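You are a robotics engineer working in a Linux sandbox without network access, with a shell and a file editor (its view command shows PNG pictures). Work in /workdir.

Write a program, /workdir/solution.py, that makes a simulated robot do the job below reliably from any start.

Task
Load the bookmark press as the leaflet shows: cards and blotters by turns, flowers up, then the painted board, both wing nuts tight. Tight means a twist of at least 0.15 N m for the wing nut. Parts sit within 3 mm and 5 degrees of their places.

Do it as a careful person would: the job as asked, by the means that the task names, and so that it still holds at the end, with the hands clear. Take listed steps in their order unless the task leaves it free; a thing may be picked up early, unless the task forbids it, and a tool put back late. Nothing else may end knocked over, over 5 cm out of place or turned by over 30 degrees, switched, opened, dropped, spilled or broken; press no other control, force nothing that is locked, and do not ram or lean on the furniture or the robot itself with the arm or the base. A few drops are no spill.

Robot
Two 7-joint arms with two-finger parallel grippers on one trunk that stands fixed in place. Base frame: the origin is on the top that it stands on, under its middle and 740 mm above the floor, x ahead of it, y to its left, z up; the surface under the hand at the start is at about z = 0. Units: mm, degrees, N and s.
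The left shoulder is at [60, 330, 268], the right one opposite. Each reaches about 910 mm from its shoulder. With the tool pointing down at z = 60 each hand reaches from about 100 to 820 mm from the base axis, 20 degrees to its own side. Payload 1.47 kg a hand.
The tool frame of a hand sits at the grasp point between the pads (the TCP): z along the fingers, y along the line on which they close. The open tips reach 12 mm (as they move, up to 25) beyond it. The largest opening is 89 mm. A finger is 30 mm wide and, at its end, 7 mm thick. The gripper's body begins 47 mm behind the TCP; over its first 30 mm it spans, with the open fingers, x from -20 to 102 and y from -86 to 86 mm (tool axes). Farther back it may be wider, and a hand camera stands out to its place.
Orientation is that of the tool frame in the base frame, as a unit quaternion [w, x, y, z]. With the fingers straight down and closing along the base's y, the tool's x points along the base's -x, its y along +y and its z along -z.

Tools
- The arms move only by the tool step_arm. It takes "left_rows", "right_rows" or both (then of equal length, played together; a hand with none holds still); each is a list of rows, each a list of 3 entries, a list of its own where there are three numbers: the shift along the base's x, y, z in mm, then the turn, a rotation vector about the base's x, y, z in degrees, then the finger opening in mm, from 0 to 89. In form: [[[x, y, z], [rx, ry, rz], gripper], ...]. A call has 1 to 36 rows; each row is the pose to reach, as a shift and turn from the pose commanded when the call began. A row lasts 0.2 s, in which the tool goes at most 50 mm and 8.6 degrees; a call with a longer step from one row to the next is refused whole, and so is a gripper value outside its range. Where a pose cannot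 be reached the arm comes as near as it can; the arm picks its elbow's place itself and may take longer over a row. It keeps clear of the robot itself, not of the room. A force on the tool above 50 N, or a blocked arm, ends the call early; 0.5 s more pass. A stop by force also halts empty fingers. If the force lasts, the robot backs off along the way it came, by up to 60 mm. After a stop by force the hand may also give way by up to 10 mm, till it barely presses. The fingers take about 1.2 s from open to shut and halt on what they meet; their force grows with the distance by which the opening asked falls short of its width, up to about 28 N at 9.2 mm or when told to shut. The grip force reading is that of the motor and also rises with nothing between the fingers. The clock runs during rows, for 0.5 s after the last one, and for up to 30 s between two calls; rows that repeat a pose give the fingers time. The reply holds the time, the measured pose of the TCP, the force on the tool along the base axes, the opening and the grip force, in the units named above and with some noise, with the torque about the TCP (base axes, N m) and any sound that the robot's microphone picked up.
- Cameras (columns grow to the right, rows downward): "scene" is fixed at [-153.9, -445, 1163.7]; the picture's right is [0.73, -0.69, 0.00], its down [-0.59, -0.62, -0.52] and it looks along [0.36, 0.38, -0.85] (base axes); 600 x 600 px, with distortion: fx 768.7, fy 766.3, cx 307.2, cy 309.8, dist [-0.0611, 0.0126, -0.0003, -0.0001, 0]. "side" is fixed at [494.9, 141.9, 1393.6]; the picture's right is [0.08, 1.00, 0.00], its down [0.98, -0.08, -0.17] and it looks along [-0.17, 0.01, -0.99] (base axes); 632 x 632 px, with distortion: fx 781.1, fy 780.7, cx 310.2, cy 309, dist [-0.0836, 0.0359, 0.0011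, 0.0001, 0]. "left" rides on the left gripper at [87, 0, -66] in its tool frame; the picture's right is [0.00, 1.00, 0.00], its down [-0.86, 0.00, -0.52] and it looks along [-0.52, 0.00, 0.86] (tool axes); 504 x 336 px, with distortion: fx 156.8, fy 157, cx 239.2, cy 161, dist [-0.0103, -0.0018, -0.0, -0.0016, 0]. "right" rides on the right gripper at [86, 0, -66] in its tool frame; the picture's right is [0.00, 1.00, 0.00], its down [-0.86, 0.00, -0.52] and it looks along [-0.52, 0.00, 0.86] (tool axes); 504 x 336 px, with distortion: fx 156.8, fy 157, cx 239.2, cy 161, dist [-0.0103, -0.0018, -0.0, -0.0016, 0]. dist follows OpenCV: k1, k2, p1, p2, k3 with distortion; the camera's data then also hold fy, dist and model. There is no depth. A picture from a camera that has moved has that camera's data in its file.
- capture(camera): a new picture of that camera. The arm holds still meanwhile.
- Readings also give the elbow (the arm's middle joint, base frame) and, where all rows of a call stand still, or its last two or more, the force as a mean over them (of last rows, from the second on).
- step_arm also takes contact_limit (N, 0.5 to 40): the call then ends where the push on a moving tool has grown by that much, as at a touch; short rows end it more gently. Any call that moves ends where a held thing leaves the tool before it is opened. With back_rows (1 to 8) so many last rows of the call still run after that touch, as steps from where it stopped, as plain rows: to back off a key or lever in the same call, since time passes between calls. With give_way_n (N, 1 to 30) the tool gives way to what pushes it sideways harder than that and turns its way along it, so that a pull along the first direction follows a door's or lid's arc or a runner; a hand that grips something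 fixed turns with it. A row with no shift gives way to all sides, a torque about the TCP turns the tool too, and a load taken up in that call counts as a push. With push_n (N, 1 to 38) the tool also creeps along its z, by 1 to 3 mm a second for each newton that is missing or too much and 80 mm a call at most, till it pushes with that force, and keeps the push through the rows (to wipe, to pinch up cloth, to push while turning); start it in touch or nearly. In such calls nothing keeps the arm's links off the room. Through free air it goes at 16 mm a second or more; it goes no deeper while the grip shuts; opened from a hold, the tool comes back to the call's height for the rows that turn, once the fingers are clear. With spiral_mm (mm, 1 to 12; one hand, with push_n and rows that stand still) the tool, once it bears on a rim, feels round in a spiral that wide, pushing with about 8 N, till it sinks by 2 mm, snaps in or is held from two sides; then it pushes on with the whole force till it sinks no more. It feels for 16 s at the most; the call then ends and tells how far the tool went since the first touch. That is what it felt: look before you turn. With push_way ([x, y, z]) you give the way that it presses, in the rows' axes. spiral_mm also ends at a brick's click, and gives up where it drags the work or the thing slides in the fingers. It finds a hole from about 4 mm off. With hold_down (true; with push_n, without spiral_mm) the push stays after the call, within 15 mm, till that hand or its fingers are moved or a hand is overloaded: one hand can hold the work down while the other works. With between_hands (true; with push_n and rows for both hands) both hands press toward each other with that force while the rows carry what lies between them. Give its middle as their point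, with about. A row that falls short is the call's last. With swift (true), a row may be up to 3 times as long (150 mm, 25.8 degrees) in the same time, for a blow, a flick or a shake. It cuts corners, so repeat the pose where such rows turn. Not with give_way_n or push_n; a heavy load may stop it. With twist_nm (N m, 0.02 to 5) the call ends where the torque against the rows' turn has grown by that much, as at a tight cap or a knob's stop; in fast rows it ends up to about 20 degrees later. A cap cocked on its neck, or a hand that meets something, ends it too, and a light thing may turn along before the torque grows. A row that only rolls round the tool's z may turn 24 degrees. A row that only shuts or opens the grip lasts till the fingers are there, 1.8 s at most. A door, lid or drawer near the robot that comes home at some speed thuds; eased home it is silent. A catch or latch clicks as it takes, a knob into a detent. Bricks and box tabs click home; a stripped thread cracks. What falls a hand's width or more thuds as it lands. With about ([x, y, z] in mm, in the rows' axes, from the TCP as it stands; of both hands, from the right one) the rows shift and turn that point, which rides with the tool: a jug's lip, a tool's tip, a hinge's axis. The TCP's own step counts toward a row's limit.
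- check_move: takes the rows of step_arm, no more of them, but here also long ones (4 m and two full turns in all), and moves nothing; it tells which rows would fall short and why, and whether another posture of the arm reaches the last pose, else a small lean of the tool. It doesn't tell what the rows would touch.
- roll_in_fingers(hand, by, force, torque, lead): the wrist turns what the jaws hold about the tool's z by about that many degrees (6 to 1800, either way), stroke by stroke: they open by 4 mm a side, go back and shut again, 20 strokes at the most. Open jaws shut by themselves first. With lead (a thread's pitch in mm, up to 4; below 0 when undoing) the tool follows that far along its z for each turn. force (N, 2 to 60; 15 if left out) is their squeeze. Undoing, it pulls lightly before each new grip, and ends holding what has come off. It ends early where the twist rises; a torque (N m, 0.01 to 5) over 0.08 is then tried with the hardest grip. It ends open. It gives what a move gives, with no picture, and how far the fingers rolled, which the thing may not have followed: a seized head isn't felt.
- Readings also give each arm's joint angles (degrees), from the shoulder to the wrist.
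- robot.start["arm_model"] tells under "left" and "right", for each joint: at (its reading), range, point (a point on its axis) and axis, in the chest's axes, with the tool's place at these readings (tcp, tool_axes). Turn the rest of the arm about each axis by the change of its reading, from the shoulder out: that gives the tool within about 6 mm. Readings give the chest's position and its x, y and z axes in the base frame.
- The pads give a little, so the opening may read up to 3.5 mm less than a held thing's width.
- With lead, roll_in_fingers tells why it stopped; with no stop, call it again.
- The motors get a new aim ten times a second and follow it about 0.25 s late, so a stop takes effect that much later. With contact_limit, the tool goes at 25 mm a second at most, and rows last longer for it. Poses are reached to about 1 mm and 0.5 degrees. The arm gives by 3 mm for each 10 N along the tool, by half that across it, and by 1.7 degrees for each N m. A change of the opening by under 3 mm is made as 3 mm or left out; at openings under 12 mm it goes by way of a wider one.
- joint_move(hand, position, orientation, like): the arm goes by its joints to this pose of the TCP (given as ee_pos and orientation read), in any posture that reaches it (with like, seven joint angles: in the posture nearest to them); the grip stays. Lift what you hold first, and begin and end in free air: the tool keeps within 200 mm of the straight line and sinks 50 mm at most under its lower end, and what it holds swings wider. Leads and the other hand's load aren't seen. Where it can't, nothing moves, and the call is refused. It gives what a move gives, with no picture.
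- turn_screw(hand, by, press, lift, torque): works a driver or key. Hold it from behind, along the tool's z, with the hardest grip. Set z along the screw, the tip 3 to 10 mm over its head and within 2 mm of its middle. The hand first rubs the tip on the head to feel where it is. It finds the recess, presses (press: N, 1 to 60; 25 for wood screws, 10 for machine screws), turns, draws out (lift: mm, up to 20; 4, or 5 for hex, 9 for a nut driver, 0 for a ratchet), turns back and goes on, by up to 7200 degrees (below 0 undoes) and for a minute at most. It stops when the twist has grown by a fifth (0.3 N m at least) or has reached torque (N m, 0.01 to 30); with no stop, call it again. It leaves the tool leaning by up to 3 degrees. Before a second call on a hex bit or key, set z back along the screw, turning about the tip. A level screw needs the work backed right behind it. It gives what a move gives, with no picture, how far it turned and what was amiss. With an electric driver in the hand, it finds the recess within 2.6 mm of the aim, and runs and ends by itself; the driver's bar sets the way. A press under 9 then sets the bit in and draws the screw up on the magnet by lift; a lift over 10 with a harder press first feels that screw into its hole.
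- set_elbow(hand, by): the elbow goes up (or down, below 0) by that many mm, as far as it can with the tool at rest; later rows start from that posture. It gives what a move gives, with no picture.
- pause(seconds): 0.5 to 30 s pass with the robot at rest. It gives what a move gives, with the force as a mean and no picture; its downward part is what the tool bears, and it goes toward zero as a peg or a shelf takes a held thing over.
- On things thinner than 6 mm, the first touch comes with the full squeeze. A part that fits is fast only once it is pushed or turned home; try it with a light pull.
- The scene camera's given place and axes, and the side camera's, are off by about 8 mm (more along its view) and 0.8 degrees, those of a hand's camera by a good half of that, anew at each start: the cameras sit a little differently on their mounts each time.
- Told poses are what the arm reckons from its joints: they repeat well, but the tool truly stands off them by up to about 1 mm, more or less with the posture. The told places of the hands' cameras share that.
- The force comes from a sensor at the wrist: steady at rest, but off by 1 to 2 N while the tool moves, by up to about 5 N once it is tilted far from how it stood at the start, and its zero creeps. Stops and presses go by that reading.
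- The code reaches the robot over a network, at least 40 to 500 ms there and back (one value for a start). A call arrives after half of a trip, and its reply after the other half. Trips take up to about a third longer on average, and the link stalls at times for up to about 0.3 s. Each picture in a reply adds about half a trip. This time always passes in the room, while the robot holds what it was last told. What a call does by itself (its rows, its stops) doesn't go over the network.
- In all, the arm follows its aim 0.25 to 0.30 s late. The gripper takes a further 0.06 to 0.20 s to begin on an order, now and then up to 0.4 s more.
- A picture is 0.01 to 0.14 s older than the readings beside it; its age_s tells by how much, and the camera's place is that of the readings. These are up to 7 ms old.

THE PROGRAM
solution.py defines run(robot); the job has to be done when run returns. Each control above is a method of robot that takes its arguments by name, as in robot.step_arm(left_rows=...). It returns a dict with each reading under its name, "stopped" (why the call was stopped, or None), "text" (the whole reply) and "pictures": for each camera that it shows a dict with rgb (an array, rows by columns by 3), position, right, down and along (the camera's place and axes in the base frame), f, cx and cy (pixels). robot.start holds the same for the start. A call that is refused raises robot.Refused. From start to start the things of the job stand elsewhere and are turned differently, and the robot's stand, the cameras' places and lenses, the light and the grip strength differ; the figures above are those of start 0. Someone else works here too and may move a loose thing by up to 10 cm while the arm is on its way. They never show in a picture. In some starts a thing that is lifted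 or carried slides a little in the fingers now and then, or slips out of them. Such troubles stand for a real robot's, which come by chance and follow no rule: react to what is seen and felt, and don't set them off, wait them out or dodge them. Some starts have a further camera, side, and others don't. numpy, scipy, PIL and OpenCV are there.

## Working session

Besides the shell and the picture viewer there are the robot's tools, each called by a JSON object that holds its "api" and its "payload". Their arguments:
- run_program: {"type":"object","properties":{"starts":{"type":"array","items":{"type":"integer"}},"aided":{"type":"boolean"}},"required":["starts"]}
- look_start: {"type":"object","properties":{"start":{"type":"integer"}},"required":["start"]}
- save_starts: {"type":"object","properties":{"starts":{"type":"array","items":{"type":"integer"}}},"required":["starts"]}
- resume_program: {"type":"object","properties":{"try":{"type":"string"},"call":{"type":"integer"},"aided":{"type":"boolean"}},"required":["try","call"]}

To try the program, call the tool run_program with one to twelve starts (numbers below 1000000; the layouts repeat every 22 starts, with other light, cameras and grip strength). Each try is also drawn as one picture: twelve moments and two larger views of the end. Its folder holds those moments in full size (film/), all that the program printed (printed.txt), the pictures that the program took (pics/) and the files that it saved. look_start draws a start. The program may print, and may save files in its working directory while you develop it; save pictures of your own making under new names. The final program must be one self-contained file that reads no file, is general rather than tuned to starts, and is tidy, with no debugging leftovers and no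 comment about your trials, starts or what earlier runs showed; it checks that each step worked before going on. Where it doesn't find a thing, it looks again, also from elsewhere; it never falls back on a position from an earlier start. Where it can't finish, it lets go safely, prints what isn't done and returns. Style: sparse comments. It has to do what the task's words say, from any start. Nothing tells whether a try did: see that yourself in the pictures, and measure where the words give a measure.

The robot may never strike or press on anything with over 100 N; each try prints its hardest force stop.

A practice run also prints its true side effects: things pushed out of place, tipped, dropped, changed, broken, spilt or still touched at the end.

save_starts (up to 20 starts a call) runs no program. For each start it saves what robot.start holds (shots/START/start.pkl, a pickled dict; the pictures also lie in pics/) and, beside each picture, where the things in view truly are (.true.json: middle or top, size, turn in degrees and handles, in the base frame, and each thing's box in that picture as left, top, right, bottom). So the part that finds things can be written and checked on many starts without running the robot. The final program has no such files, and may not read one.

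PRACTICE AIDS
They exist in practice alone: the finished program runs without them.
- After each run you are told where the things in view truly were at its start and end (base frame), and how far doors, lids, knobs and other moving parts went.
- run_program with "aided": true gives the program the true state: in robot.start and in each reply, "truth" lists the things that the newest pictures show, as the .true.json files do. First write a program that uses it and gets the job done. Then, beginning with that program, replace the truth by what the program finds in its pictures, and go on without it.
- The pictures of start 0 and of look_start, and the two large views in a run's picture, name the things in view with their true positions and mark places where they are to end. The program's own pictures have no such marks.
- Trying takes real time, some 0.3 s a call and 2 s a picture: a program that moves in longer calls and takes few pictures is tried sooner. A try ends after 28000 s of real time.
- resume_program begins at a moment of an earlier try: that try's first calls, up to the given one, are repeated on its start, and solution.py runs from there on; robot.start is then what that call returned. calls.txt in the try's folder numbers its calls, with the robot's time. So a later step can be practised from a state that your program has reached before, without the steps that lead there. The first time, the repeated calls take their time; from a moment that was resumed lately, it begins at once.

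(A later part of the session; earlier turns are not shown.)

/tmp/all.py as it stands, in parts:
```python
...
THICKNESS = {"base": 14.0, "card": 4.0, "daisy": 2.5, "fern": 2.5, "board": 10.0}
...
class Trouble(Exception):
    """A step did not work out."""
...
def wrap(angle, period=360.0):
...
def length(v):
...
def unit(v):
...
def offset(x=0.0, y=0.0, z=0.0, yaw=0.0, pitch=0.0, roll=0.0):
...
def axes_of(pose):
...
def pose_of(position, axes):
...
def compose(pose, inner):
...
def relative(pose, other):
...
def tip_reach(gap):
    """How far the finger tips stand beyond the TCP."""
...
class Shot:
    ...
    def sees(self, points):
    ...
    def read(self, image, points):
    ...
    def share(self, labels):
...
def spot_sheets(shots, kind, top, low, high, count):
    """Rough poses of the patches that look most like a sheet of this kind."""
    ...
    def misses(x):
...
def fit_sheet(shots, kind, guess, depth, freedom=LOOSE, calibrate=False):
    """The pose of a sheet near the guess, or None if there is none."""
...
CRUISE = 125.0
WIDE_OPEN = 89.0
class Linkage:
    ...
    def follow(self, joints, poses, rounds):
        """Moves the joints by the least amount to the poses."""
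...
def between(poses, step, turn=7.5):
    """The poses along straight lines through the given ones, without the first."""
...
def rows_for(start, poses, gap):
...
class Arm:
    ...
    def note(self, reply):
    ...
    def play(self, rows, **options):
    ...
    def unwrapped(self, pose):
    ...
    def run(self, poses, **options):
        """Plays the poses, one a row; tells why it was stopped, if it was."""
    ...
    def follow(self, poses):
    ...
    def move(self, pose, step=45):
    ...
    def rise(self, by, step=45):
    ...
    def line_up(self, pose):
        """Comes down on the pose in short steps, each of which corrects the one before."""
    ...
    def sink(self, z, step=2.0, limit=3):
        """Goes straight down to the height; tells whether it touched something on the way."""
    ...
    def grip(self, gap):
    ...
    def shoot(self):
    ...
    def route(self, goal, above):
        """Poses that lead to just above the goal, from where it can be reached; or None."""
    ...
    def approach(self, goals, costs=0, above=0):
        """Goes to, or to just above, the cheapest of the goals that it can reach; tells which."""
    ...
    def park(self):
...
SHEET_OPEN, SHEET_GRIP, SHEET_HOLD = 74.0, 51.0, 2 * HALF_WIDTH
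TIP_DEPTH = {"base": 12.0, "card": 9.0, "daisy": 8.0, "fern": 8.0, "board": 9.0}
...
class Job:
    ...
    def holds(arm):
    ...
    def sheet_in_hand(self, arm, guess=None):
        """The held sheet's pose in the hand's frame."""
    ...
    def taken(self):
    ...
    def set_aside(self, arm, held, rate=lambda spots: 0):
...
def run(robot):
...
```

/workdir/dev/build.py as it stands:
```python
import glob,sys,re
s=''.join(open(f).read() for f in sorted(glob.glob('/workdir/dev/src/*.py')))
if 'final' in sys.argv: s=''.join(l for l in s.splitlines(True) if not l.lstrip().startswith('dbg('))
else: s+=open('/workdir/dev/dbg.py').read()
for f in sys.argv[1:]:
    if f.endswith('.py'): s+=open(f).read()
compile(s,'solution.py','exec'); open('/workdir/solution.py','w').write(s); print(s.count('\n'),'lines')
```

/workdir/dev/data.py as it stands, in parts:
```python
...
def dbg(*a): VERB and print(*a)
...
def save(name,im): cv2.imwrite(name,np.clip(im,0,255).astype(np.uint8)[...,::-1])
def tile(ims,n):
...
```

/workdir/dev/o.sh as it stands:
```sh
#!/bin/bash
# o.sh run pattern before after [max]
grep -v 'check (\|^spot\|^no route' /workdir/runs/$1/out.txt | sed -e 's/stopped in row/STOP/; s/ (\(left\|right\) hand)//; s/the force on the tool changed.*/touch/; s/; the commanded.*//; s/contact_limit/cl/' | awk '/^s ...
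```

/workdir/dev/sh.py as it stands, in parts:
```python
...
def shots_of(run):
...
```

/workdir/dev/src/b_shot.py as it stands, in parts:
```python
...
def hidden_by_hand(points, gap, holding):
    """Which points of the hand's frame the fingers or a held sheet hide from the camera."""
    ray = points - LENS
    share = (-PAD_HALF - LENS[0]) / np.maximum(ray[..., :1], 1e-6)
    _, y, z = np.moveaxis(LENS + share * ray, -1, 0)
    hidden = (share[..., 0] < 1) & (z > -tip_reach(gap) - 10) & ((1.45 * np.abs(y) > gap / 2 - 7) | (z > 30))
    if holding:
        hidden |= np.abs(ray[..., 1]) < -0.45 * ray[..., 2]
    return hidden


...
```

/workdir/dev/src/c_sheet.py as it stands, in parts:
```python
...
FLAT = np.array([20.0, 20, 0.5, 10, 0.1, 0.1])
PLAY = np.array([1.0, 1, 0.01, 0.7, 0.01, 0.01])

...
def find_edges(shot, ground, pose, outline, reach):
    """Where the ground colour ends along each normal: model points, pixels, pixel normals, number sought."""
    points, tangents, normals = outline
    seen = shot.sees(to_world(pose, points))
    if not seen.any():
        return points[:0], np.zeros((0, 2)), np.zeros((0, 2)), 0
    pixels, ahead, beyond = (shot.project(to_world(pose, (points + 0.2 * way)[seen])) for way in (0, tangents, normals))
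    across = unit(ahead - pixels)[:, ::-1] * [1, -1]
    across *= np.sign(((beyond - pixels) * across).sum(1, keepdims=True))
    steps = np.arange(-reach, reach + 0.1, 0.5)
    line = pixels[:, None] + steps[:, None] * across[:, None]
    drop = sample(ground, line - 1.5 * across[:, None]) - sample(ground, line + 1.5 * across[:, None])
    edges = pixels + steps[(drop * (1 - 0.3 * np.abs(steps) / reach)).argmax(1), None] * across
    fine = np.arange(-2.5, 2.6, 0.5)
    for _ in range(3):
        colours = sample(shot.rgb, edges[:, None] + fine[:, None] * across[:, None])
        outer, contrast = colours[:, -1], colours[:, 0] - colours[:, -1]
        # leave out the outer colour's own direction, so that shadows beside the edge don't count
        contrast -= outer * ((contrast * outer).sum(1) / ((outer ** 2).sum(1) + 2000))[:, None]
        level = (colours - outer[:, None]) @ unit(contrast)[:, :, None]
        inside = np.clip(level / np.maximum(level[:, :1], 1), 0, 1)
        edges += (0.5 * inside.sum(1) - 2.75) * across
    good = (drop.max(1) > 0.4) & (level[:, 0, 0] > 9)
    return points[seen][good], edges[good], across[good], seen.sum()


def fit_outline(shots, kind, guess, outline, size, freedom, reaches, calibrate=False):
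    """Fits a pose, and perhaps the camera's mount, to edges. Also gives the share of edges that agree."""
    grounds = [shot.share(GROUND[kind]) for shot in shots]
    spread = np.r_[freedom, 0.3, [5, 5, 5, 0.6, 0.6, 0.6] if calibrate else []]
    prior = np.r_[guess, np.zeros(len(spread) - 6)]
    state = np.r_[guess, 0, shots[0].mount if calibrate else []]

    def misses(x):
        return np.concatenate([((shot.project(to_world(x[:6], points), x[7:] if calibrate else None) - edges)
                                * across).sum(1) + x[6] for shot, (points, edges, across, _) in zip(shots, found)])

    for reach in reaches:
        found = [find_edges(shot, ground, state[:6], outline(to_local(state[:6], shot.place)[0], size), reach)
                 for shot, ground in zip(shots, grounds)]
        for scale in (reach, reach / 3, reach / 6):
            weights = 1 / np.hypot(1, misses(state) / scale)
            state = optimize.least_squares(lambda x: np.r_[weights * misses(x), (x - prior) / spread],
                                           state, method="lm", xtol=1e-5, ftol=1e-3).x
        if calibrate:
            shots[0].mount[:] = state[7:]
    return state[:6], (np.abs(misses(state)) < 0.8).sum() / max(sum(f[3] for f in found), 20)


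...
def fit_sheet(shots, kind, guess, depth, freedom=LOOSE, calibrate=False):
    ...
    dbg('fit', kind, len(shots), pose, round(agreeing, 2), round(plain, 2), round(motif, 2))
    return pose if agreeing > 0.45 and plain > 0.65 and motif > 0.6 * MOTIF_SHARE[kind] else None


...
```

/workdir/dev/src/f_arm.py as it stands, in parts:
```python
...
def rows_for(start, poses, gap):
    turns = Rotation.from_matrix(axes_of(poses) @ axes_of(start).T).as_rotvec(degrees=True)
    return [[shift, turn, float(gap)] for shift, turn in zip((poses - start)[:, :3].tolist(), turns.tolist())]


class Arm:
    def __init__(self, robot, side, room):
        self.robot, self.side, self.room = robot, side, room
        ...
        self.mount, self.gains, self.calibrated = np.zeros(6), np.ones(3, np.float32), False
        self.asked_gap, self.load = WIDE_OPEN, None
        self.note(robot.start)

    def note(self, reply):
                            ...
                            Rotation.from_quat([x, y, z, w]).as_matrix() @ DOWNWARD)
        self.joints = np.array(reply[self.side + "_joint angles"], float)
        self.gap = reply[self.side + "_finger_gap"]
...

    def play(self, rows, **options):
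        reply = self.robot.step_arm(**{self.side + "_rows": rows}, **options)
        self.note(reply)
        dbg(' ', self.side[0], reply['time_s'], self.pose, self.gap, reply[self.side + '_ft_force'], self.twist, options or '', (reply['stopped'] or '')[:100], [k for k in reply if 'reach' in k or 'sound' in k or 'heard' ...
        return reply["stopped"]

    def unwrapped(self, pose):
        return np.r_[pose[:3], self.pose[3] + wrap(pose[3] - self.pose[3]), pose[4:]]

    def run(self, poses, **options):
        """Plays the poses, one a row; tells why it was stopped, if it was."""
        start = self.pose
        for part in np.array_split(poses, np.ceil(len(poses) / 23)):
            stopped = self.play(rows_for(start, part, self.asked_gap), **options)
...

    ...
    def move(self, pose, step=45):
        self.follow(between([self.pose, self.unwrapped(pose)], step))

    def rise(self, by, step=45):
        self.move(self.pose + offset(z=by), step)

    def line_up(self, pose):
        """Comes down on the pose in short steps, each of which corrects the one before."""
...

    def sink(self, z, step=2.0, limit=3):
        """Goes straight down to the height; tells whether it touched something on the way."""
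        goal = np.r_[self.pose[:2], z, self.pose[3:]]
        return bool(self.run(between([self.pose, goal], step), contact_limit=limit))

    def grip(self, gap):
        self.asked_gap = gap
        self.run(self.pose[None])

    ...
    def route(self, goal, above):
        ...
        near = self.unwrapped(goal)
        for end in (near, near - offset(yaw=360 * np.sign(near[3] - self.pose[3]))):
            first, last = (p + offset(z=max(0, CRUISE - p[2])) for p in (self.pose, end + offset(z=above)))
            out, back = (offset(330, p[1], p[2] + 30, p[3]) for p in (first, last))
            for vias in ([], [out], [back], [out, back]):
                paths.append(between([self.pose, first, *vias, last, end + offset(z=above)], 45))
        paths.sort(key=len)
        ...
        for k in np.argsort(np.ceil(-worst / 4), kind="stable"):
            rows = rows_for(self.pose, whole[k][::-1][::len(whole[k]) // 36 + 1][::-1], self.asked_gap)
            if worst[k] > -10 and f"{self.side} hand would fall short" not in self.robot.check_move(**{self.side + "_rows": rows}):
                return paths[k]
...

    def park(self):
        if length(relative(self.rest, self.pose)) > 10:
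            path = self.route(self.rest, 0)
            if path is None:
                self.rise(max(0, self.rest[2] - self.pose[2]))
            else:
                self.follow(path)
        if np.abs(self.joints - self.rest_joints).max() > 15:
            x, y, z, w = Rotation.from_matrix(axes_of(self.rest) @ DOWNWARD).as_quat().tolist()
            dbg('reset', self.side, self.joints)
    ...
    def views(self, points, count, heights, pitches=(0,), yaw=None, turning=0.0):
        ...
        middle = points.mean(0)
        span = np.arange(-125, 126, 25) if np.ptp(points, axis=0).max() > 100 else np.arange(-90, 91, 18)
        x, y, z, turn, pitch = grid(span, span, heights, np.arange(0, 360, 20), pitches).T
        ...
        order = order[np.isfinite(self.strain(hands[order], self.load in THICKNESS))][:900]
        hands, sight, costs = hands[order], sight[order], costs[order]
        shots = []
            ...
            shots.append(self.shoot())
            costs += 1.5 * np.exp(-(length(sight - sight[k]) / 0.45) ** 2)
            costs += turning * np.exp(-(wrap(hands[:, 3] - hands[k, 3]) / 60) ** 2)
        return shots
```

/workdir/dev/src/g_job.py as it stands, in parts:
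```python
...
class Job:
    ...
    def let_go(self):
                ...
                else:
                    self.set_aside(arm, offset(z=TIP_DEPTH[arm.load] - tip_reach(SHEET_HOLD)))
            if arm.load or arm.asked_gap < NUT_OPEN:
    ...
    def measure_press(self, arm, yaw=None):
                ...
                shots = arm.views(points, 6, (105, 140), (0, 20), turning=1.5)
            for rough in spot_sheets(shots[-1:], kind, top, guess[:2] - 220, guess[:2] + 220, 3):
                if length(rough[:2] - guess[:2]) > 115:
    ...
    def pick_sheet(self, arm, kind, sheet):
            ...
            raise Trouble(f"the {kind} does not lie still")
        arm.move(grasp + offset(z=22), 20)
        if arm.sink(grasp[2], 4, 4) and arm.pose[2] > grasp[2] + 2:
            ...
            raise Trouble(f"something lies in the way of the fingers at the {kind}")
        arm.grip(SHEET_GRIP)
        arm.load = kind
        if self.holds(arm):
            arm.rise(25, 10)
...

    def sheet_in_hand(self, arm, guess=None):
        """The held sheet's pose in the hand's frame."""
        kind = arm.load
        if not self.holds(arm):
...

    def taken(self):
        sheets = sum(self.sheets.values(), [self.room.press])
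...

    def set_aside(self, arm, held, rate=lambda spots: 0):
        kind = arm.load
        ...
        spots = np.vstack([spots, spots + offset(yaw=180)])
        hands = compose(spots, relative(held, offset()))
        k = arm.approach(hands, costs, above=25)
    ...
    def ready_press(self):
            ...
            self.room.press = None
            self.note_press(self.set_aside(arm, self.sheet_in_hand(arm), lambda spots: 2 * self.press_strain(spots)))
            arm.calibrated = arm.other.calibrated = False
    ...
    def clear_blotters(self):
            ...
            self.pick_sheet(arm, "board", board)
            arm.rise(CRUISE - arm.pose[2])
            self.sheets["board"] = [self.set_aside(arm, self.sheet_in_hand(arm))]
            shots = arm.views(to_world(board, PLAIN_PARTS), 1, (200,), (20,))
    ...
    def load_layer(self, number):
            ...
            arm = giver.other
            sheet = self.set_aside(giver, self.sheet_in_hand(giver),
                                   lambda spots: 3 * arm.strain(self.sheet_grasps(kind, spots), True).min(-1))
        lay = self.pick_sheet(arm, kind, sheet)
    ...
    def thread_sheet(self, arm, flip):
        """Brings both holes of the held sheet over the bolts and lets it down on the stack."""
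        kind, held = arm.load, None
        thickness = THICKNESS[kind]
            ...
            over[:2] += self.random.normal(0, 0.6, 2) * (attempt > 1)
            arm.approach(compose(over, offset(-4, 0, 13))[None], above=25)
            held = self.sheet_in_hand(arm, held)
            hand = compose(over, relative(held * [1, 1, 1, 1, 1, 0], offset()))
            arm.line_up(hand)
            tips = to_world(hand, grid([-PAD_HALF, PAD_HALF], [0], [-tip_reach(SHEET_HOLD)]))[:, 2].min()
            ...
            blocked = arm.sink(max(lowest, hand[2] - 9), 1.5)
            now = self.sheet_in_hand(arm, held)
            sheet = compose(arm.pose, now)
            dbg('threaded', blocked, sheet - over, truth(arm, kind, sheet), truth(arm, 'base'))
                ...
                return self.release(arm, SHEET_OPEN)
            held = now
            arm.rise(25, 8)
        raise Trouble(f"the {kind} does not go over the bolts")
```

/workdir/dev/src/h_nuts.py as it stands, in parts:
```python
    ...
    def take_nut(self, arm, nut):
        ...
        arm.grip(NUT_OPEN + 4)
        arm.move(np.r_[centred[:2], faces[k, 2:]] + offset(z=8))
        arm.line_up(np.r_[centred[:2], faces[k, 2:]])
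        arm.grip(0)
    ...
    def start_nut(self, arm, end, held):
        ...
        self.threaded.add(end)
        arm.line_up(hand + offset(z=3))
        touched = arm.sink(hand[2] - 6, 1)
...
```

```bash
cd /workdir && cat > dev/ed.py <<'E'
import glob
def rep(a,b,n=1):
    hits=[(f,open(f).read()) for f in sorted(glob.glob('/workdir/dev/src/*.py'))]
    c=sum(s.count(a) for f,s in hits)
    assert c==n or (n==0 and c>0),(c,a)
    for f,s in hits:
        if a in s: open(f,'w').write(s.replace(a,b))
def cut(a,b,new):
    for f in sorted(glob.glob('/workdir/dev/src/*.py')):
        s=open(f).read()
        if a in s:
            assert s.count(a)==1,a
            i=s.index(a); j=len(s) if b is None else s.index(b,i+1); open(f,'w').write(s[:i]+new+s[j:]); return
    assert 0,a
E
python - <<'E'
exec(open('dev/ed.py').read())
rep("""    hidden = (share[..., 0] < 1) & (z > -tip_reach(gap) - 10) & ((1.45 * np.abs(y) > gap / 2 - 7) | (z > 30))
""","""    fingers = (z > -tip_reach(gap) - 10) & (1.45 * np.abs(y) > gap / 2 - 7) & (np.abs(y) < gap / 2 + 26)
    hidden = (share[..., 0] < 1) & (fingers | (z > 26))
""")
rep("""        return points[:0], np.zeros((0, 2)), np.zeros((0, 2)), 0
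""","""        return points[:0], points[:0, :2], points[:0, :2], normals[:0], normals[:0]
""")
rep("""model points, pixels, pixel normals, number sought.\"\"\"""","""points, pixels, their normals, and the normals sought.\"\"\"""")
rep("""across[good], seen.sum()""","""across[good], normals[seen][good], normals[seen]""")
rep("""(points, edges, across, _) in""","""(points, edges, across, *_) in""")
rep("""    return state[:6], (np.abs(misses(state)) < 0.8).sum() / max(sum(f[3] for f in found), 20)
""","""    met, sought = (np.vstack([f[k] for f in found])[:, :2] ** 2 for k in (3, 4))
    return state[:6], (met[np.abs(misses(state)) < 0.8].sum(0) / np.maximum(sought.sum(0), 16)).min()
""")
rep("Also gives the share of edges that agree.","Also gives the share of edges that agree,\n    lengthwise or crosswise, whichever is less.")
rep("agreeing > 0.45 and","agreeing > 0.35 and")
rep("""    turns = Rotation.from_matrix(axes_of(poses) @ axes_of(start).T).as_rotvec(degrees=True)
""","""    turns = Rotation.from_matrix(axes_of(poses) @ axes_of(start).T).as_rotvec(degrees=True)
    turns -= 360 * unit(turns) * (np.abs(poses[:, 3:4] - start[3] - turns[:, 2:]) > 180)
""")
rep("""        self.joints = np.array(reply""","""        self.aim = self.pose
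        self.joints = np.array(reply""")
cut("    def play(self, rows","        dbg(' ', self.side[0]",'''    def play(self, rows, **options):
        """One call of step_arm. Rows count from the commanded pose, so that is kept track of as the aim."""
        shift, turn, _ = rows[-1]
        aim = pose_of(self.aim[:3] + shift, Rotation.from_rotvec(turn, degrees=True).as_matrix() @ axes_of(self.aim))
        reply = self.robot.step_arm(**{self.side + "_rows": rows}, **options)
        self.note(reply)
        miss = relative(aim, self.pose)
        if not reply["stopped"] and "push_n" not in options and length(miss) < 2.5:
            self.aim = compose(aim, 0.2 * miss * np.repeat([any(shift), length(turn) > 1e-6], 3))
''')
rep("""        start = self.pose
        for part""","""        start = self.aim
        for part""")
rep("self.follow(between([self.pose, self.unwrapped(pose)], step))","self.follow(between([self.aim, self.unwrapped(pose)], step))")
rep("self.pose[3] + wrap(pose[3] - self.pose[3])","self.aim[3] + wrap(pose[3] - self.aim[3])")
rep("self.move(self.pose + offset(z=by), step)","self.move(self.aim + offset(z=by), step)")
cut("    def line_up(","    def sink(","")
rep("""        goal = np.r_[self.pose[:2], z, self.pose[3:]]
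        return bool(self.run(between([self.pose, goal], step), contact_limit=limit))""","""        goal = np.r_[self.aim[:2], z, self.aim[3:]]
        return bool(self.run(between([self.aim, goal], step), contact_limit=limit))""")
rep("""        self.asked_gap = gap
        self.run(self.pose[None])""","""        if gap != self.asked_gap or abs(gap - self.gap) > 3:
            self.asked_gap = gap
            self.run(self.aim[None])""")
rep("np.sign(near[3] - self.pose[3])","np.sign(near[3] - self.aim[3])")
rep("for p in (self.pose, end","for p in (self.aim, end")
rep("between([self.pose, first","between([self.aim, first")
rep("""            rows = rows_for(self.pose, whole[k][::-1][::len(whole[k]) // 36 + 1][::-1], self.asked_gap)
""","""            checked = whole[k][np.abs(whole[k][:, 3] - self.aim[3]) < 320]
            rows = rows_for(self.aim, checked[::-(len(checked) // 36 + 1)][::-1], self.asked_gap)
""")
cut("    def park(self):","            x, y, z, w =","""    def park(self):
        if length(relative(self.rest, self.pose)) > 10:
            path = self.route(self.rest, 0)
            self.run(between([self.aim, np.r_[self.aim[:2], self.rest[2], self.aim[3:]]], 45) if path is None else path)
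        if np.abs(self.joints - self.rest_joints).max() > 20:
""")
rep("        arm.line_up(np.r_[centred[:2], faces[k, 2:]])","        arm.move(np.r_[centred[:2], faces[k, 2:]])")
rep("        arm.move(np.r_[centred[:2], faces[k, 2:]] + offset(z=8))\n","")
rep("arm.line_up(hand + offset(z=3))","arm.move(hand + offset(z=3), 10)")
rep("arm.line_up(hand)","arm.move(hand, 10)")
# press
rep("""            for rough in spot_sheets(shots[-1:], kind, top, guess[:2] - 220, guess[:2] + 220, 3):""","""            roughs = spot_sheets(shots[-1:], kind, top, guess[:2] - 220, guess[:2] + 220, 3)
            for rough in [guess] * arm.calibrated + roughs:""")
# pick from table
cut("        arm.move(grasp + offset(z=22), 20)","        arm.grip(SHEET_GRIP)","""        thin = sheet[2] < TIP_DEPTH[kind] - 1
        if thin:
            arm.grip(SHEET_HOLD + 7)
        arm.move(grasp + offset(z=22), 20)
        touched = arm.sink(grasp[2] + 3 * thin, 4, 4) or thin and arm.sink(grasp[2] - 6, 1)
        if touched and arm.pose[2] - tip_reach(arm.gap) > sheet[2] + 0.5:
            arm.rise(40)
            raise Trouble(f"something lies in the way of the fingers at the {kind}")
        if touched:
            arm.rise(tip_reach(SHEET_HOLD) - tip_reach(arm.gap))
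""")
rep("""        arm.load = kind
""","""        arm.load, arm.held = kind, relative(arm.pose, offset(*sheet[:3], *grasp[3:]))
""")
rep("self.asked_gap, self.load = WIDE_OPEN, None","self.asked_gap, self.load, self.held = WIDE_OPEN, None, None")
cut("    def sheet_in_hand(","    def taken(",'''    def sheet_in_hand(self, arm):
        """Measures the held sheet's pose in the hand's frame."""
        kind = arm.load
        if not self.holds(arm):
            raise Trouble(f"the {kind} slipped out")
        shot = arm.shoot()
        shot.holding = False
        for shift in offset([0, 10, -10, 0, 0], pitch=[0, 0, 0, 12, -12]):
            guess = compose(arm.pose, arm.held * [1, 0, 1, 0, 1, 0] + shift)
            pose = fit_sheet([shot], kind, guess, THICKNESS[kind], PINCHED)
            if pose is not None:
                arm.held = relative(arm.pose, pose)
                dbg('held', arm.held)
                return arm.held
        raise Trouble(f"the {kind} is askew in the fingers")

''')
rep("PLAY = np","PINCHED = np.array([15.0, 2, 5, 1, 8, 0.2])\nPLAY = np")
rep("self.set_aside(arm, offset(z=TIP_DEPTH[arm.load] - tip_reach(SHEET_HOLD)))","self.set_aside(arm)")
rep("def set_aside(self, arm, held, rate","def set_aside(self, arm, rate")
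rep("hands = compose(spots, relative(held, offset()))","hands = compose(spots, relative(arm.held, offset()))")
rep("self.set_aside(arm, self.sheet_in_hand(arm), ","self.set_aside(arm, ")
rep("self.set_aside(arm, self.sheet_in_hand(arm))","self.set_aside(arm)")
rep("""self.set_aside(giver, self.sheet_in_hand(giver),
                                   lambda""","self.set_aside(giver, lambda")
rep("            arm.rise(CRUISE - arm.pose[2])\n","")
rep("kind, held = arm.load, None","kind = arm.load")
rep("""            held = self.sheet_in_hand(arm, held)
            hand = compose(over, relative(held * [1, 1, 1, 1, 1, 0], offset()))""","""            hand = compose(over, relative(self.sheet_in_hand(arm), offset()))""")
rep("arm.approach(compose(over, offset(-4, 0, 13))[None], above=25)","arm.approach(compose(over, relative(arm.held, offset()))[None], above=25)")
rep("""            now = self.sheet_in_hand(arm, held)
            sheet = compose(arm.pose, now)""","""            sheet = compose(arm.pose, self.sheet_in_hand(arm))""")
rep("            held = now\n","")
E
cat > /tmp/v.py <<'E'
exec(open('/workdir/dev/sh.py').read())
S=shots_of('017_start0'); ims=[]
for k in (67,10,60,65):
    s=S[k]; v,u=np.mgrid[:336,:504]; d=np.dstack([(u-s.centre[0])/s.focus[0],(v-s.centre[1])/s.focus[1],u*0+1])
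    P=s.place+unit(d@(s.told_axes@axes_of(s.mount)).T)*300
    im=s.raw.astype(float); im[~s.sees(P)]+=[70,0,0]; ims.append(im)
save('dev/m0.png',tile(ims,2))
E
python /tmp/v.py; python dev/build.py
```

```text
1409 lines
```

View /workdir/dev/m0.png

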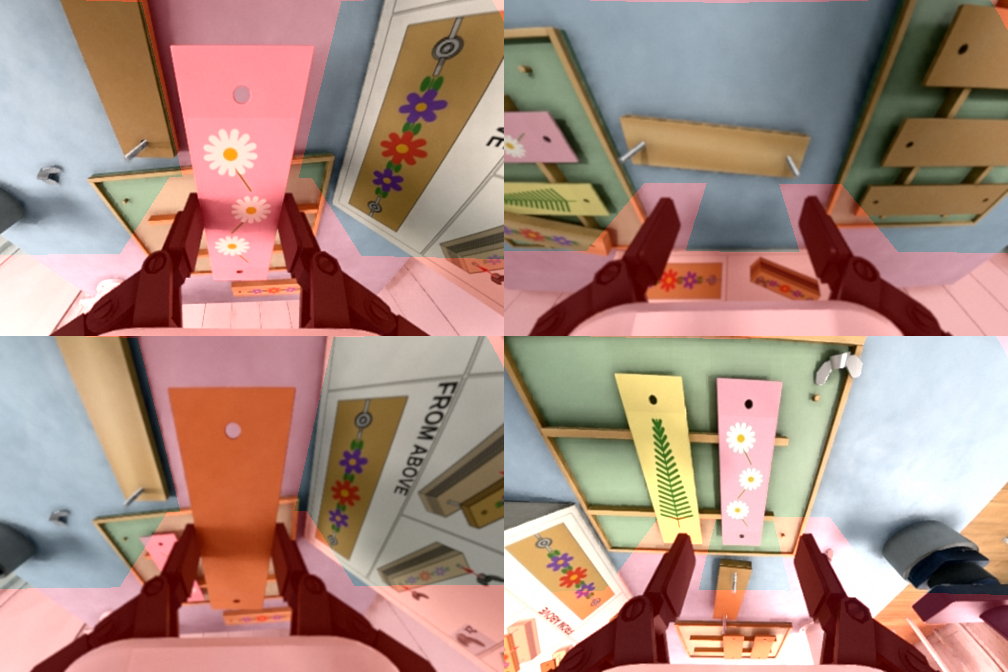

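```bash
cd /workdir && python - <<'E'
exec(open('dev/ed.py').read())
rep("np.arange(-125, 126, 25)","np.arange(-150, 151, 25)")
rep("hands, sight, costs = hands[order], sight[order], costs[order]","hands, sight, unseen, costs = hands[order], sight[order], unseen[order], costs[order]")
rep("/ 0.45) ** 2)\n","/ 0.45) ** 2) + 12 * (unseen & unseen[k]).mean(1)\n")
E
python dev/build.py
```

```text
1409 lines
```

{"api": "run_program", "payload": {"starts": [0,1,7,4,5,18], "aided": true}}

```text
start 0: the program ran to its end; ended at 670 s after 438 calls; force stops 0; side effects: none; picture: runs/018_start0/film.png
truly, at the start (base frame, mm): press base middle [313.0, 151.0, 25.0], turned -97.0 degrees; corrugated card middle [217.0, 442.0, 20.0], turned -90.0 degrees; daisy blotter middle [294.0, -108.0, 19.0], turned -90.0 degrees; corrugated card middle [303.0, 442.0, 20.0], turned -90.0 degrees; fern blotter middle [380.0, -108.0, 20.0], turned -90.0 degrees; corrugated card middle [389.0, 442.0, 20.0], turned -90.0 degrees; painted board middle [440.0, -132.0, 25.0], turned 71.0 degrees; wing nut middle [147.0, 35.0, 5.0], turned 45.0 degrees; wing nut middle [217.0, -220.0, 12.0], turned -166.0 degrees; blotter tray middle [356.0, -108.0, 9.0], turned -90.0 degrees; bookmark press leaflet middle [624.0, 150.0, 133.0], turned -90.0 degrees
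truly, at the end (base frame, mm): press base middle [312.0, 151.0, 25.0], turned -97.0 degrees; corrugated card middle [217.0, 442.0, 20.0], turned -90.0 degrees; daisy blotter middle [312.0, 152.0, 19.0], turned 83.0 degrees; corrugated card middle [312.0, 151.0, 23.0], turned -97.0 degrees; fern blotter middle [375.0, -107.0, 19.0], turned -90.0 degrees; corrugated card middle [313.0, 150.0, 16.0], turned -97.0 degrees; painted board middle [459.0, -339.0, 6.0], turned 0.0 degrees; wing nut middle [147.0, 35.0, 5.0], turned 45.0 degrees; wing nut middle [217.0, -220.0, 12.0], turned -166.0 degrees; card tray middle [303.0, 442.0, 9.0], turned -90.0 degrees
Looking again: the fern is not where it was.
Looking again: the fern is not where it was.
Looking again: the right hand did not arrive (stopped in row 1 (right hand): the held thing left the tool; the commanded pose is now the measured one).
Looking again: the fern is not where it was.
Looking again: the fern is not where it was.
Stopped: the fern is not where it was. Not done: layer 4 (fern), layer 5 (card), layer 6 (board), the first wing nut, the second wing nut.

start 1: the program ran to its end; ended at 319 s after 231 calls; force stops 0; side effects: none; picture: runs/018_start1/film.png
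truly, at the start (base frame, mm): press base middle [350.0, 131.0, 25.0], turned -116.0 degrees; corrugated card middle [222.0, 461.0, 20.0], turned -102.0 degrees; daisy blotter middle [293.0, -130.0, 19.0], turned -90.0 degrees; corrugated card middle [306.0, 442.0, 20.0], turned -102.0 degrees; fern blotter middle [379.0, -130.0, 19.0], turned -90.0 degrees; corrugated card middle [390.0, 423.0, 20.0], turned -102.0 degrees; painted board middle [481.0, -165.0, 25.0], turned -34.0 degrees; wing nut middle [196.0, 147.0, 5.0], turned -19.0 degrees; wing nut middle [145.0, -154.0, 5.0], turned 147.0 degrees; blotter tray middle [355.0, -130.0, 9.0], turned -90.0 degrees; bookmark press leaflet middle [624.0, 148.0, 133.0], turned -90.0 degrees
truly, at the end (base frame, mm): press base middle [350.0, 131.0, 25.0], turned -116.0 degrees; corrugated card middle [222.0, 461.0, 20.0], turned -102.0 degrees; daisy blotter middle [219.0, 245.0, 1.0], turned -1.0 degrees; corrugated card middle [306.0, 442.0, 20.0], turned -102.0 degrees; fern blotter middle [379.0, -130.0, 19.0], turned -90.0 degrees; corrugated card middle [350.0, 130.0, 16.0], turned -116.0 degrees; painted board middle [520.0, -339.0, 6.0], turned 0.0 degrees; wing nut middle [196.0, 147.0, 5.0], turned -19.0 degrees; wing nut middle [145.0, -154.0, 5.0], turned 147.0 degrees; card tray middle [306.0, 442.0, 9.0], turned -102.0 degrees; blotter tray middle [355.0, -130.0, 9.0], turned -90.0 degrees
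Looking again: the press is not as it should be.
Looking again: the daisy is not in the fingers.
Stopped: it found no way there; nothing moved. Not done: layer 2 (daisy), layer 3 (card), layer 4 (fern), layer 5 (card), layer 6 (board), the first wing nut, the second wing nut.

start 7: the program ran to its end; ended at 1105 s after 762 calls; force stops 0; side effects: none; picture: runs/018_start7/film.png
truly, at the start (base frame, mm): press base middle [292.0, 150.0, 25.0], turned -17.0 degrees; corrugated card middle [130.0, 530.0, 20.0], turned -91.0 degrees; daisy blotter middle [219.0, -72.0, 19.0], turned -94.0 degrees; corrugated card middle [216.0, 529.0, 20.0], turned -91.0 degrees; fern blotter middle [305.0, -78.0, 19.0], turned -94.0 degrees; corrugated card middle [302.0, 528.0, 20.0], turned -91.0 degrees; painted board middle [337.0, -56.0, 26.0], turned 13.0 degrees; wing nut middle [137.0, 151.0, 5.0], turned -65.0 degrees; wing nut middle [152.0, -96.0, 11.0], turned -74.0 degrees; bookmark press leaflet middle [567.0, 166.0, 133.0], turned -88.0 degrees; blotter tray middle [281.0, -77.0, 9.0], turned -94.0 degrees
truly, at the end (base frame, mm): press base middle [297.0, 170.0, 25.0], turned -17.0 degrees; corrugated card middle [297.0, 170.0, 29.0], turned 164.0 degrees; daisy blotter middle [298.0, 170.0, 19.0], turned -17.0 degrees; corrugated card middle [298.0, 169.0, 22.0], turned 163.0 degrees; fern blotter middle [297.0, 170.0, 26.0], turned -16.0 degrees; corrugated card middle [297.0, 170.0, 16.0], turned 163.0 degrees; painted board middle [297.0, 170.0, 37.0], turned 163.0 degrees; wing nut middle [219.0, 194.0, 52.0], turned 147.0 degrees; wing nut middle [376.0, 146.0, 52.0], turned 88.0 degrees; card tray middle [216.0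, 529.0, 9.0], turned -91.0 degrees
Looking again: the right hand did not arrive (stopped in row 3 (right hand): the held thing left the tool; the commanded pose is now the measured one).
Looking again: the board is askew in the fingers.
Looking again: the left hand did not arrive (stopped in row 6 (left hand): the held thing left the tool; the commanded pose is now the measured one).
The press is loaded and both wing nuts are tight.

start 4: the program ran to its end; ended at 712 s after 434 calls; force stops 0; side effects: none; picture: runs/018_start4/film.png
truly, at the start (base frame, mm): press base middle [406.0, 124.0, 25.0], turned 168.0 degrees; corrugated card middle [241.0, 348.0, 20.0], turned -77.0 degrees; daisy blotter middle [293.0, -130.0, 19.0], turned -90.0 degrees; corrugated card middle [324.0, 367.0, 20.0], turned -77.0 degrees; fern blotter middle [379.0, -130.0, 19.0], turned -90.0 degrees; corrugated card middle [408.0, 386.0, 20.0], turned -77.0 degrees; painted board middle [434.0, -154.0, 26.0], turned 0.0 degrees; wing nut middle [141.0, -26.0, 5.0], turned -119.0 degrees; wing nut middle [114.0, -143.0, 5.0], turned -69.0 degrees; bookmark press leaflet middle [629.0, 131.0, 133.0], turned -89.0 degrees; blotter tray middle [355.0, -130.0, 9.0], turned -90.0 degrees; card tray middle [324.0, 367.0, 9.0], turned -77.0 degrees
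truly, at the end (base frame, mm): press base middle [406.0, 124.0, 25.0], turned 168.0 degrees; corrugated card middle [241.0, 348.0, 20.0], turned -77.0 degrees; daisy blotter middle [405.0, 125.0, 19.0], turned -12.0 degrees; corrugated card middle [559.0, 540.0, 2.0], turned 105.0 degrees; fern blotter middle [379.0, -130.0, 19.0], turned -90.0 degrees; corrugated card middle [406.0, 125.0, 16.0], turned 168.0 degrees; painted board middle [441.0, -360.0, 6.0], turned 0.0 degrees; wing nut middle [141.0, -26.0, 5.0], turned -119.0 degrees; wing nut middle [114.0, -143.0, 5.0], turned -69.0 degrees; card tray middle [324.0, 367.0, 9.0], turned -77.0 degrees; blotter tray middle [355.0, -130.0, 9.0], turned -90.0 degrees
Looking again: the card does not go over the bolts.
Looking again: the right hand finds no way there.
Looking again: the right hand finds no way there.
Looking again: the right hand finds no way there.
Looking again: the right hand finds no way there.
Stopped: the right hand finds no way there. Not done: layer 3 (card), layer 4 (fern), layer 5 (card), layer 6 (board), the first wing nut, the second wing nut.

start 5: the program ran to its end; ended at 914 s after 692 calls; force stops 0; side effects: none; picture: runs/018_start5/film.png
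truly, at the start (base frame, mm): press base middle [72.0, 130.0, 25.0], turned 1.0 degrees; corrugated card middle [210.0, 468.0, 20.0], turned -95.0 degrees; daisy blotter middle [243.0, -80.0, 19.0], turned -90.0 degrees; corrugated card middle [296.0, 461.0, 20.0], turned -95.0 degrees; fern blotter middle [329.0, -80.0, 19.0], turned -90.0 degrees; corrugated card middle [381.0, 454.0, 20.0], turned -95.0 degrees; painted board middle [416.0, -134.0, 25.0], turned 162.0 degrees; wing nut middle [200.0, 61.0, 9.0], turned -16.0 degrees; wing nut middle [37.0, -142.0, 5.0], turned -144.0 degrees; bookmark press leaflet middle [574.0, 200.0, 133.0], turned -90.0 degrees; blotter tray middle [305.0, -80.0, 9.0], turned -90.0 degrees
truly, at the end (base frame, mm): press base middle [74.0, 131.0, 25.0], turned 0.0 degrees; corrugated card middle [210.0, 468.0, 20.0], turned -95.0 degrees; daisy blotter middle [559.0, -180.0, 1.0], turned 105.0 degrees; corrugated card middle [296.0, 461.0, 20.0], turned -95.0 degrees; fern blotter middle [329.0, -80.0, 19.0], turned -90.0 degrees; corrugated card middle [73.0, 131.0, 36.0], turned 179.0 degrees; painted board middle [420.0, -299.0, 6.0], turned 0.0 degrees; wing nut middle [200.0, 61.0, 9.0], turned -16.0 degrees; wing nut middle [37.0, -142.0, 5.0], turned -144.0 degrees; card tray middle [296.0, 461.0, 9.0], turned -95.0 degrees; bookmark press leaflet middle [574.0, 200.0, 133.0], turned -90.0 degrees
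Looking again: the press is not as it should be.
Looking again: the daisy is not in the fingers.
Looking again: the daisy does not go over the bolts.
Looking again: the press is not as it should be.
Looking again: the press is not to be seen.
Stopped: the daisy does not go over the bolts. Not done: layer 2 (daisy), layer 3 (card), layer 4 (fern), layer 5 (card), layer 6 (board), the first wing nut, the second wing nut.

start 18: the program ran to its end; ended at 730 s after 593 calls; force stops 0; side effects: none; picture: runs/018_start18/film.png
truly, at the start (base frame, mm): press base middle [349.0, -154.0, 25.0], turned 91.0 degrees; corrugated card middle [186.0, 107.0, 20.0], turned -84.0 degrees; daisy blotter middle [271.0, -471.0, 19.0], turned -89.0 degrees; corrugated card middle [272.0, 117.0, 20.0], turned -84.0 degrees; fern blotter middle [357.0, -470.0, 24.0], turned -89.0 degrees; corrugated card middle [357.0, 127.0, 20.0], turned -84.0 degrees; painted board middle [412.0, -542.0, 24.0], turned 84.0 degrees; wing nut middle [211.0, -443.0, 11.0], turned -77.0 degrees; wing nut middle [218.0, -620.0, 9.0], turned -57.0 degrees; bookmark press leaflet middle [618.0, -201.0, 133.0], turned -93.0 degrees; card tray middle [272.0, 117.0, 9.0], turned -84.0 degrees
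truly, at the end (base frame, mm): press base middle [348.0, -154.0, 25.0], turned 91.0 degrees; corrugated card middle [349.0, -155.0, 26.0], turned -89.0 degrees; daisy blotter middle [348.0, -154.0, 23.0], turned -89.0 degrees; corrugated card middle [349.0, -155.0, 20.0], turned -90.0 degrees; fern blotter middle [348.0, -154.0, 29.0], turned -89.0 degrees; corrugated card middle [348.0, -154.0, 16.0], turned -90.0 degrees; painted board middle [145.0, -146.0, 6.0], turned 15.0 degrees; wing nut middle [211.0, -443.0, 11.0], turned -77.0 degrees; wing nut middle [218.0, -620.0, 9.0], turned -57.0 degrees; blotter tray middle [333.0, -470.0, 9.0], turned -89.0 degrees; card tray middle [272.0, 117.0, 9.0], turned -84.0 degrees
Looking again: the right hand did not arrive (stopped in row 6 (right hand): the held thing left the tool; the commanded pose is now the measured one).
Looking again: the left hand did not arrive (stopped in row 2 (left hand): the held thing left the tool; the commanded pose is now the measured one).
Looking again: no card is to be seen.
Looking again: the press is not to be seen.
Looking again: no card is to be seen.
Looking again: no card is to be seen.
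Looking again: no card is to be seen.
Stopped: the press is not to be seen. Not done: layer 5 (card), layer 6 (board), the first wing nut, the second wing nut.
```

```bash
cd /workdir; dev/o.sh 018_start0 'not where it was' 3 0 2; dev/o.sh 018_start0 'STOP 1: the held' 9 0 1; echo ==1; dev/o.sh 018_start1 'not as it should' 5 0 1;  dev/o.sh 018_start1 'not in the fing' 9 6 1; echo ==4; grep -A200 'STEP layer 3' runs/018_start4/out.txt | grep '^press\|^threaded\|^held' | cut -c1-160 | head -9
```

```text
  l 331.8 [ 290.6 489.5 235.4 -120.15 0.35 0.07] 74.5 [0.4, 0.1, -0.2] -0.01   
  r 335.1 [ 381.1 -113.4 124.8 88.06 0.41 0.07] 74.5 [0.7, 0.1, -0.7] 0.01    #47
fit fern 1 [ 379.71 -107.79 20.8 89.4 -0.37 -0.36] 0.94 0.55 1.0
TROUBLE the fern is not where it was
--
  l 392.3 [ 289.8 490.1 235. -120. -0.41 0.03] 88.9 [0.3, 0.3, -0.2] -0.01   
  r 395.3 [ 380.1 -111.8 124.9 87.73 0.08 0.08] 74.1 [0.6, 0.0, -0.7] 0.01    #58
fit fern 1 [ 379.69 -108.02 20.59 89.38 -0.41 -0.18] 0.95 0.36 1.0
TROUBLE the fern is not where it was
fit fern 1 [ 379.89 -108.07 20.6 89.35 -0.34 0.62] 0.95 0.66 1.0
sheet [ 379.89 -108.07 20.6 89.35 -0.34 0.62] ('T', [380.0, -108.0, 19.0], -90.0, 0)
  r 460.1 [ 379.3 -111.9 79.1 89.68 -0.41 -0.08] 74.1 [0.4, 0.2, -0.6] 0.0    #70
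fit fern 1 [ 379.82 -108.75 26.29 89.41 -3.57 -1.03] 0.66 0.71 0.99
sheet [ 379.82 -108.75 26.29 89.41 -3.57 -1.03] ('T', [380.0, -108.0, 19.0], -90.0, 0)
  r 461.7 [ 379.9 -113.8 62.2 89.19 -3.57 -0.14] 74.1 [0.1, -0.4, -0.8] 0.0   
  r 463.7 [ 379.9 -113.4 39.7 89.19 -3.57 -0.14] 74.1 [0.5, 0.0, -0.7] 0.01 {'cl': 4}  
  r 465.7 [ 380.5 -113.2 41. 89.59 -3.49 0.09] 55.9 [-0.3, -0.2, 2.1] 0.04   
  r 467.1 [ 379.4 -113.8 65. 89.6 -3.49 -0.07] 55.9 [0.3, 0.0, -0.7] 0.0   
  r 468.4 [ 379.3 -113.5 73.1 89.68 -3.56 0.01] 51.3 [0.6, -0.4, -0.8] 0.01  STOP 1: the held thing left the tool
==1
fit card 2 [350.21 130.91 18.63 63.19 -0.02 -0.03] 0.3 0.97 1.0
  r 218.0 [491. 120. 111.1 -96.08 0.01 0.16] 55.9 [-0.4, 0.0, 0.5] 0.01    #35
  r 220.9 [ 211.7 203.4 149.9 -115.83 -0.19 -0.12] 55.9 [-0.3, 0.6, 0.1] 0.02    #36
fit card 2 [350.35 130.96 18.59 63.17 -0.02 -0.03] 0.25 0.95 1.0
fit card 2 [350.35 130.96 18.59 63.17 -0.02 -0.03] 0.25 0.95 1.0
TROUBLE the press is not as it should be
  r 299.6 [215.5 240.5 67.4 -0.69 -0. 0. ] 74.0 [0.2, -0.4, -0.2] 0.01    #48
fit daisy 1 [218.83 240.27 2.45 -0.93 0.02 -0.36] 1.0 1.0 0.93
sheet [218.83 240.27 2.45 -0.93 0.02 -0.36] ('T', [219.0, 241.0, 1.0], 0.0, 0)
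  r 301.4 [215.3 240.1 67.1 -1.26 -0. 0. ] 62.9 [0.2, -0.4, -0.2] 0.0   
  r 302.5 [214.5 240. 44.4 -1.26 0.11 -0. ] 62.9 [0.5, -0.1, 0.0] 0.01   
  r 304.2 [214.1 240.1 25.4 -1.26 0.11 -0. ] 62.9 [0.1, -0.1, 0.0] 0.01 {'cl': 4}  
  r 306.6 [215. 240.2 20.5 -1.26 -0. 0. ] 62.9 [-0.1, 0.0, 0.5] 0.0 {'cl': 3} STOP 9: touch
  r 307.6 [214.8 240.2 21.4 -1.26 0.11 -0. ] 62.9 [-0.3, -0.1, -0.2] -0.01   
  r 309.7 [215.1 241.5 25.1 -1.26 -0.11 0.69] 48.1 [0.2, -0.3, 1.4] 0.01  STOP 1: the held thing left the tool
TROUBLE the daisy is not in the fingers
  r 310.8 [215.1 241.6 24.7 -1.26 0.01 0.69] 60.3 [0.2, -0.5, -0.5] 0.01   
  r 311.9 [215.4 241.2 54.9 -1.26 -0.11 0.69] 60.3 [0.0, -0.4, -0.3] 0.01   
  r 313.7 [215.2 241.8 118.5 -1.15 -0.11 0.8 ] 60.3 [-0.1, -0.5, -0.2] 0.0   ['right hand out of reach, approached as far as the arm can']
reset right [ 54.1 31.6 25.1 95.6 -15.5 55.5 -94.2]
  r 315.5 [215.3 241.6 118.1 -1.26 0.01 0.69] 60.3 [0.1, -0.2, -0.1] 0.0   ['right hand out of reach, approached as far as the arm can']
reset right [ 54. 31.6 25.1 95.6 -15.5 55.5 -94.3]
==4
press left [404.44 125.15 20.51 167.92 -0.01 -0. ] [ 0.58 0.15 -0. 1.2 -0. 0. ] 0.51 [ 4.32 -0.9 4.19 0.33 -0.02 0.31] ('T', [406.0, 124.0, 25.0], 168.0, 0)
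held [ 4.62 -0. -18.35 -0.16 2.94 0.01]
held [ 4.8 0.45 -18.52 -0.13 3.49 0. ]
threaded True [ 0.55 -0.14 -4.57 -0.16 0.83 -0.08] ('T', [406.0, 125.0, 16.0], 168.0, 0) ('T', [406.0, 124.0, 25.0], 168.0, 0)
press left [404.32 125.16 20.54 167.91 -0. -0. ] [ 0.82 0.84 -0. 0.89 0. 0. ] 0.62 [ 4.32 -0.9 4.19 0.33 -0.02 0.31] ('T', [406.0, 124.0, 25.0], 168.0, 0)
held [ 4.89 0.39 -18.88 -0.15 3.35 -0. ]
held [ 4.41 0.6 -18.66 -0.16 3.89 -0. ]
threaded True [-0.02 0.22 -3.95 0.37 0.33 0.11] ('T', [406.0, 127.0, 52.0], 170.0, 1) ('T', [406.0, 124.0, 25.0], 168.0, 0)
press left [404.3 125.08 20.61 167.84 -0.01 -0. ] [ 0.76 0.17 -0. 0.98 -0. 0. ] 0.63 [ 4.32 -0.9 4.19 0.33 -0.02 0.31] ('T', [406.0, 124.0, 25.0], 168.0, 0)
```

View /workdir/runs/018_start7/film.png

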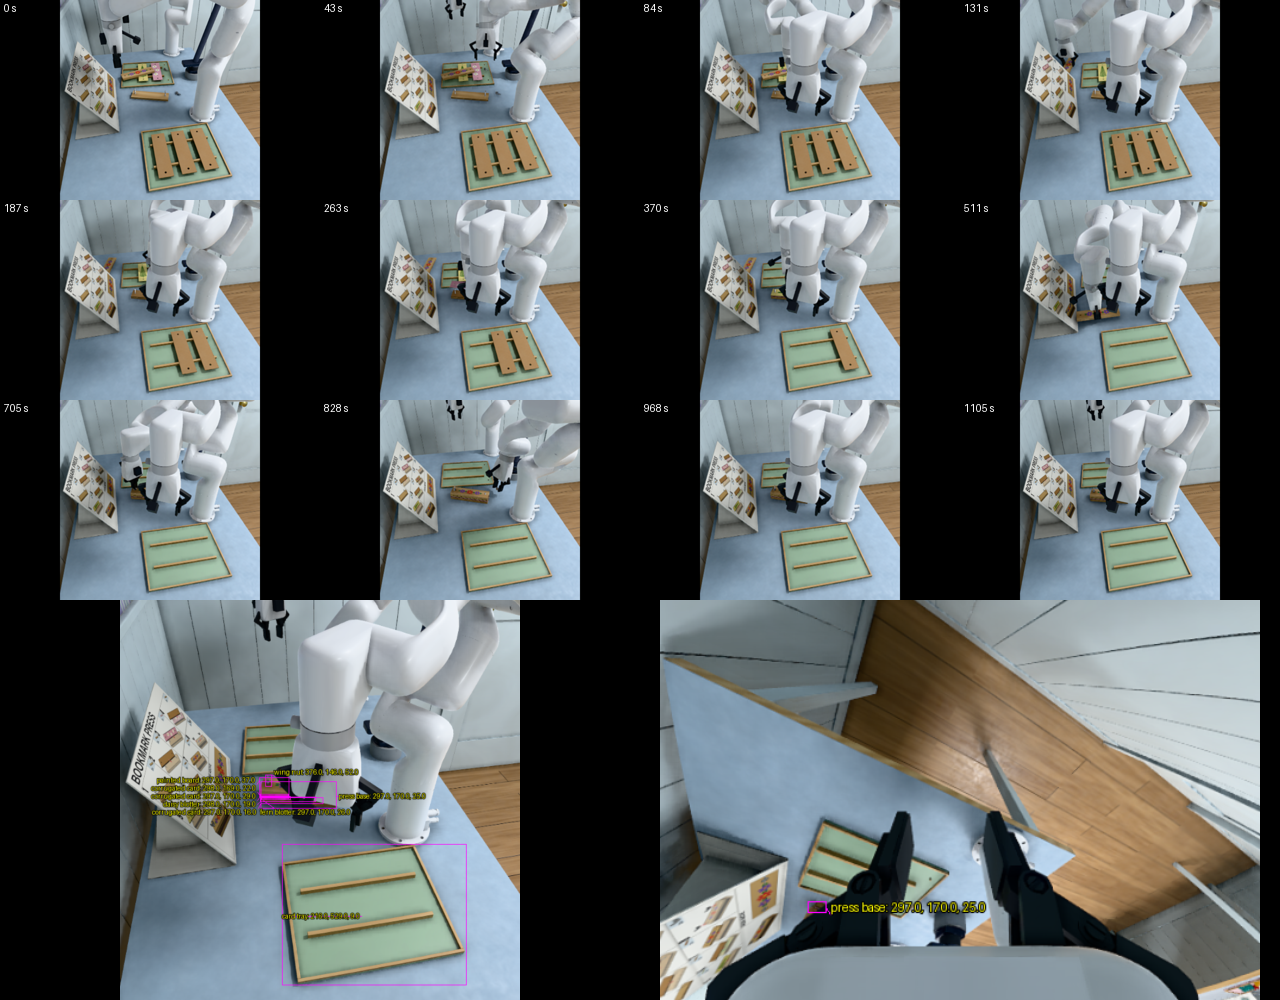

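```bash
cd /workdir && dev/o.sh 018_start4 'press left .404.44' 4 0 1; python dev/sh.py 018_start0 58 58l 70 018_start1 35 36 36l 018_start4 41 42 42l
```

```text
  l 312.6 [ 420.4 -39.4 149.2 -171.62 0.1 0.24] 56.0 [0.0, 0.8, 0.3] 0.01    #41
  l 316.9 [421.1 266.3 150. 168.52 -0.11 0.01] 56.0 [-0.1, 0.7, 0.3] 0.0    #42
fit daisy 2 [404.44 125.15 20.51 167.92 -0.01 -0. ] 0.48 0.98 0.93
bolts 0.5
press left [404.44 125.15 20.51 167.92 -0.01 -0. ] [ 0.58 0.15 -0. 1.2 -0. 0. ] 0.51 [ 4.32 -0.9 4.19 0.33 -0.02 0.31] ('T', [406.0, 124.0, 25.0], 168.0, 0)
```

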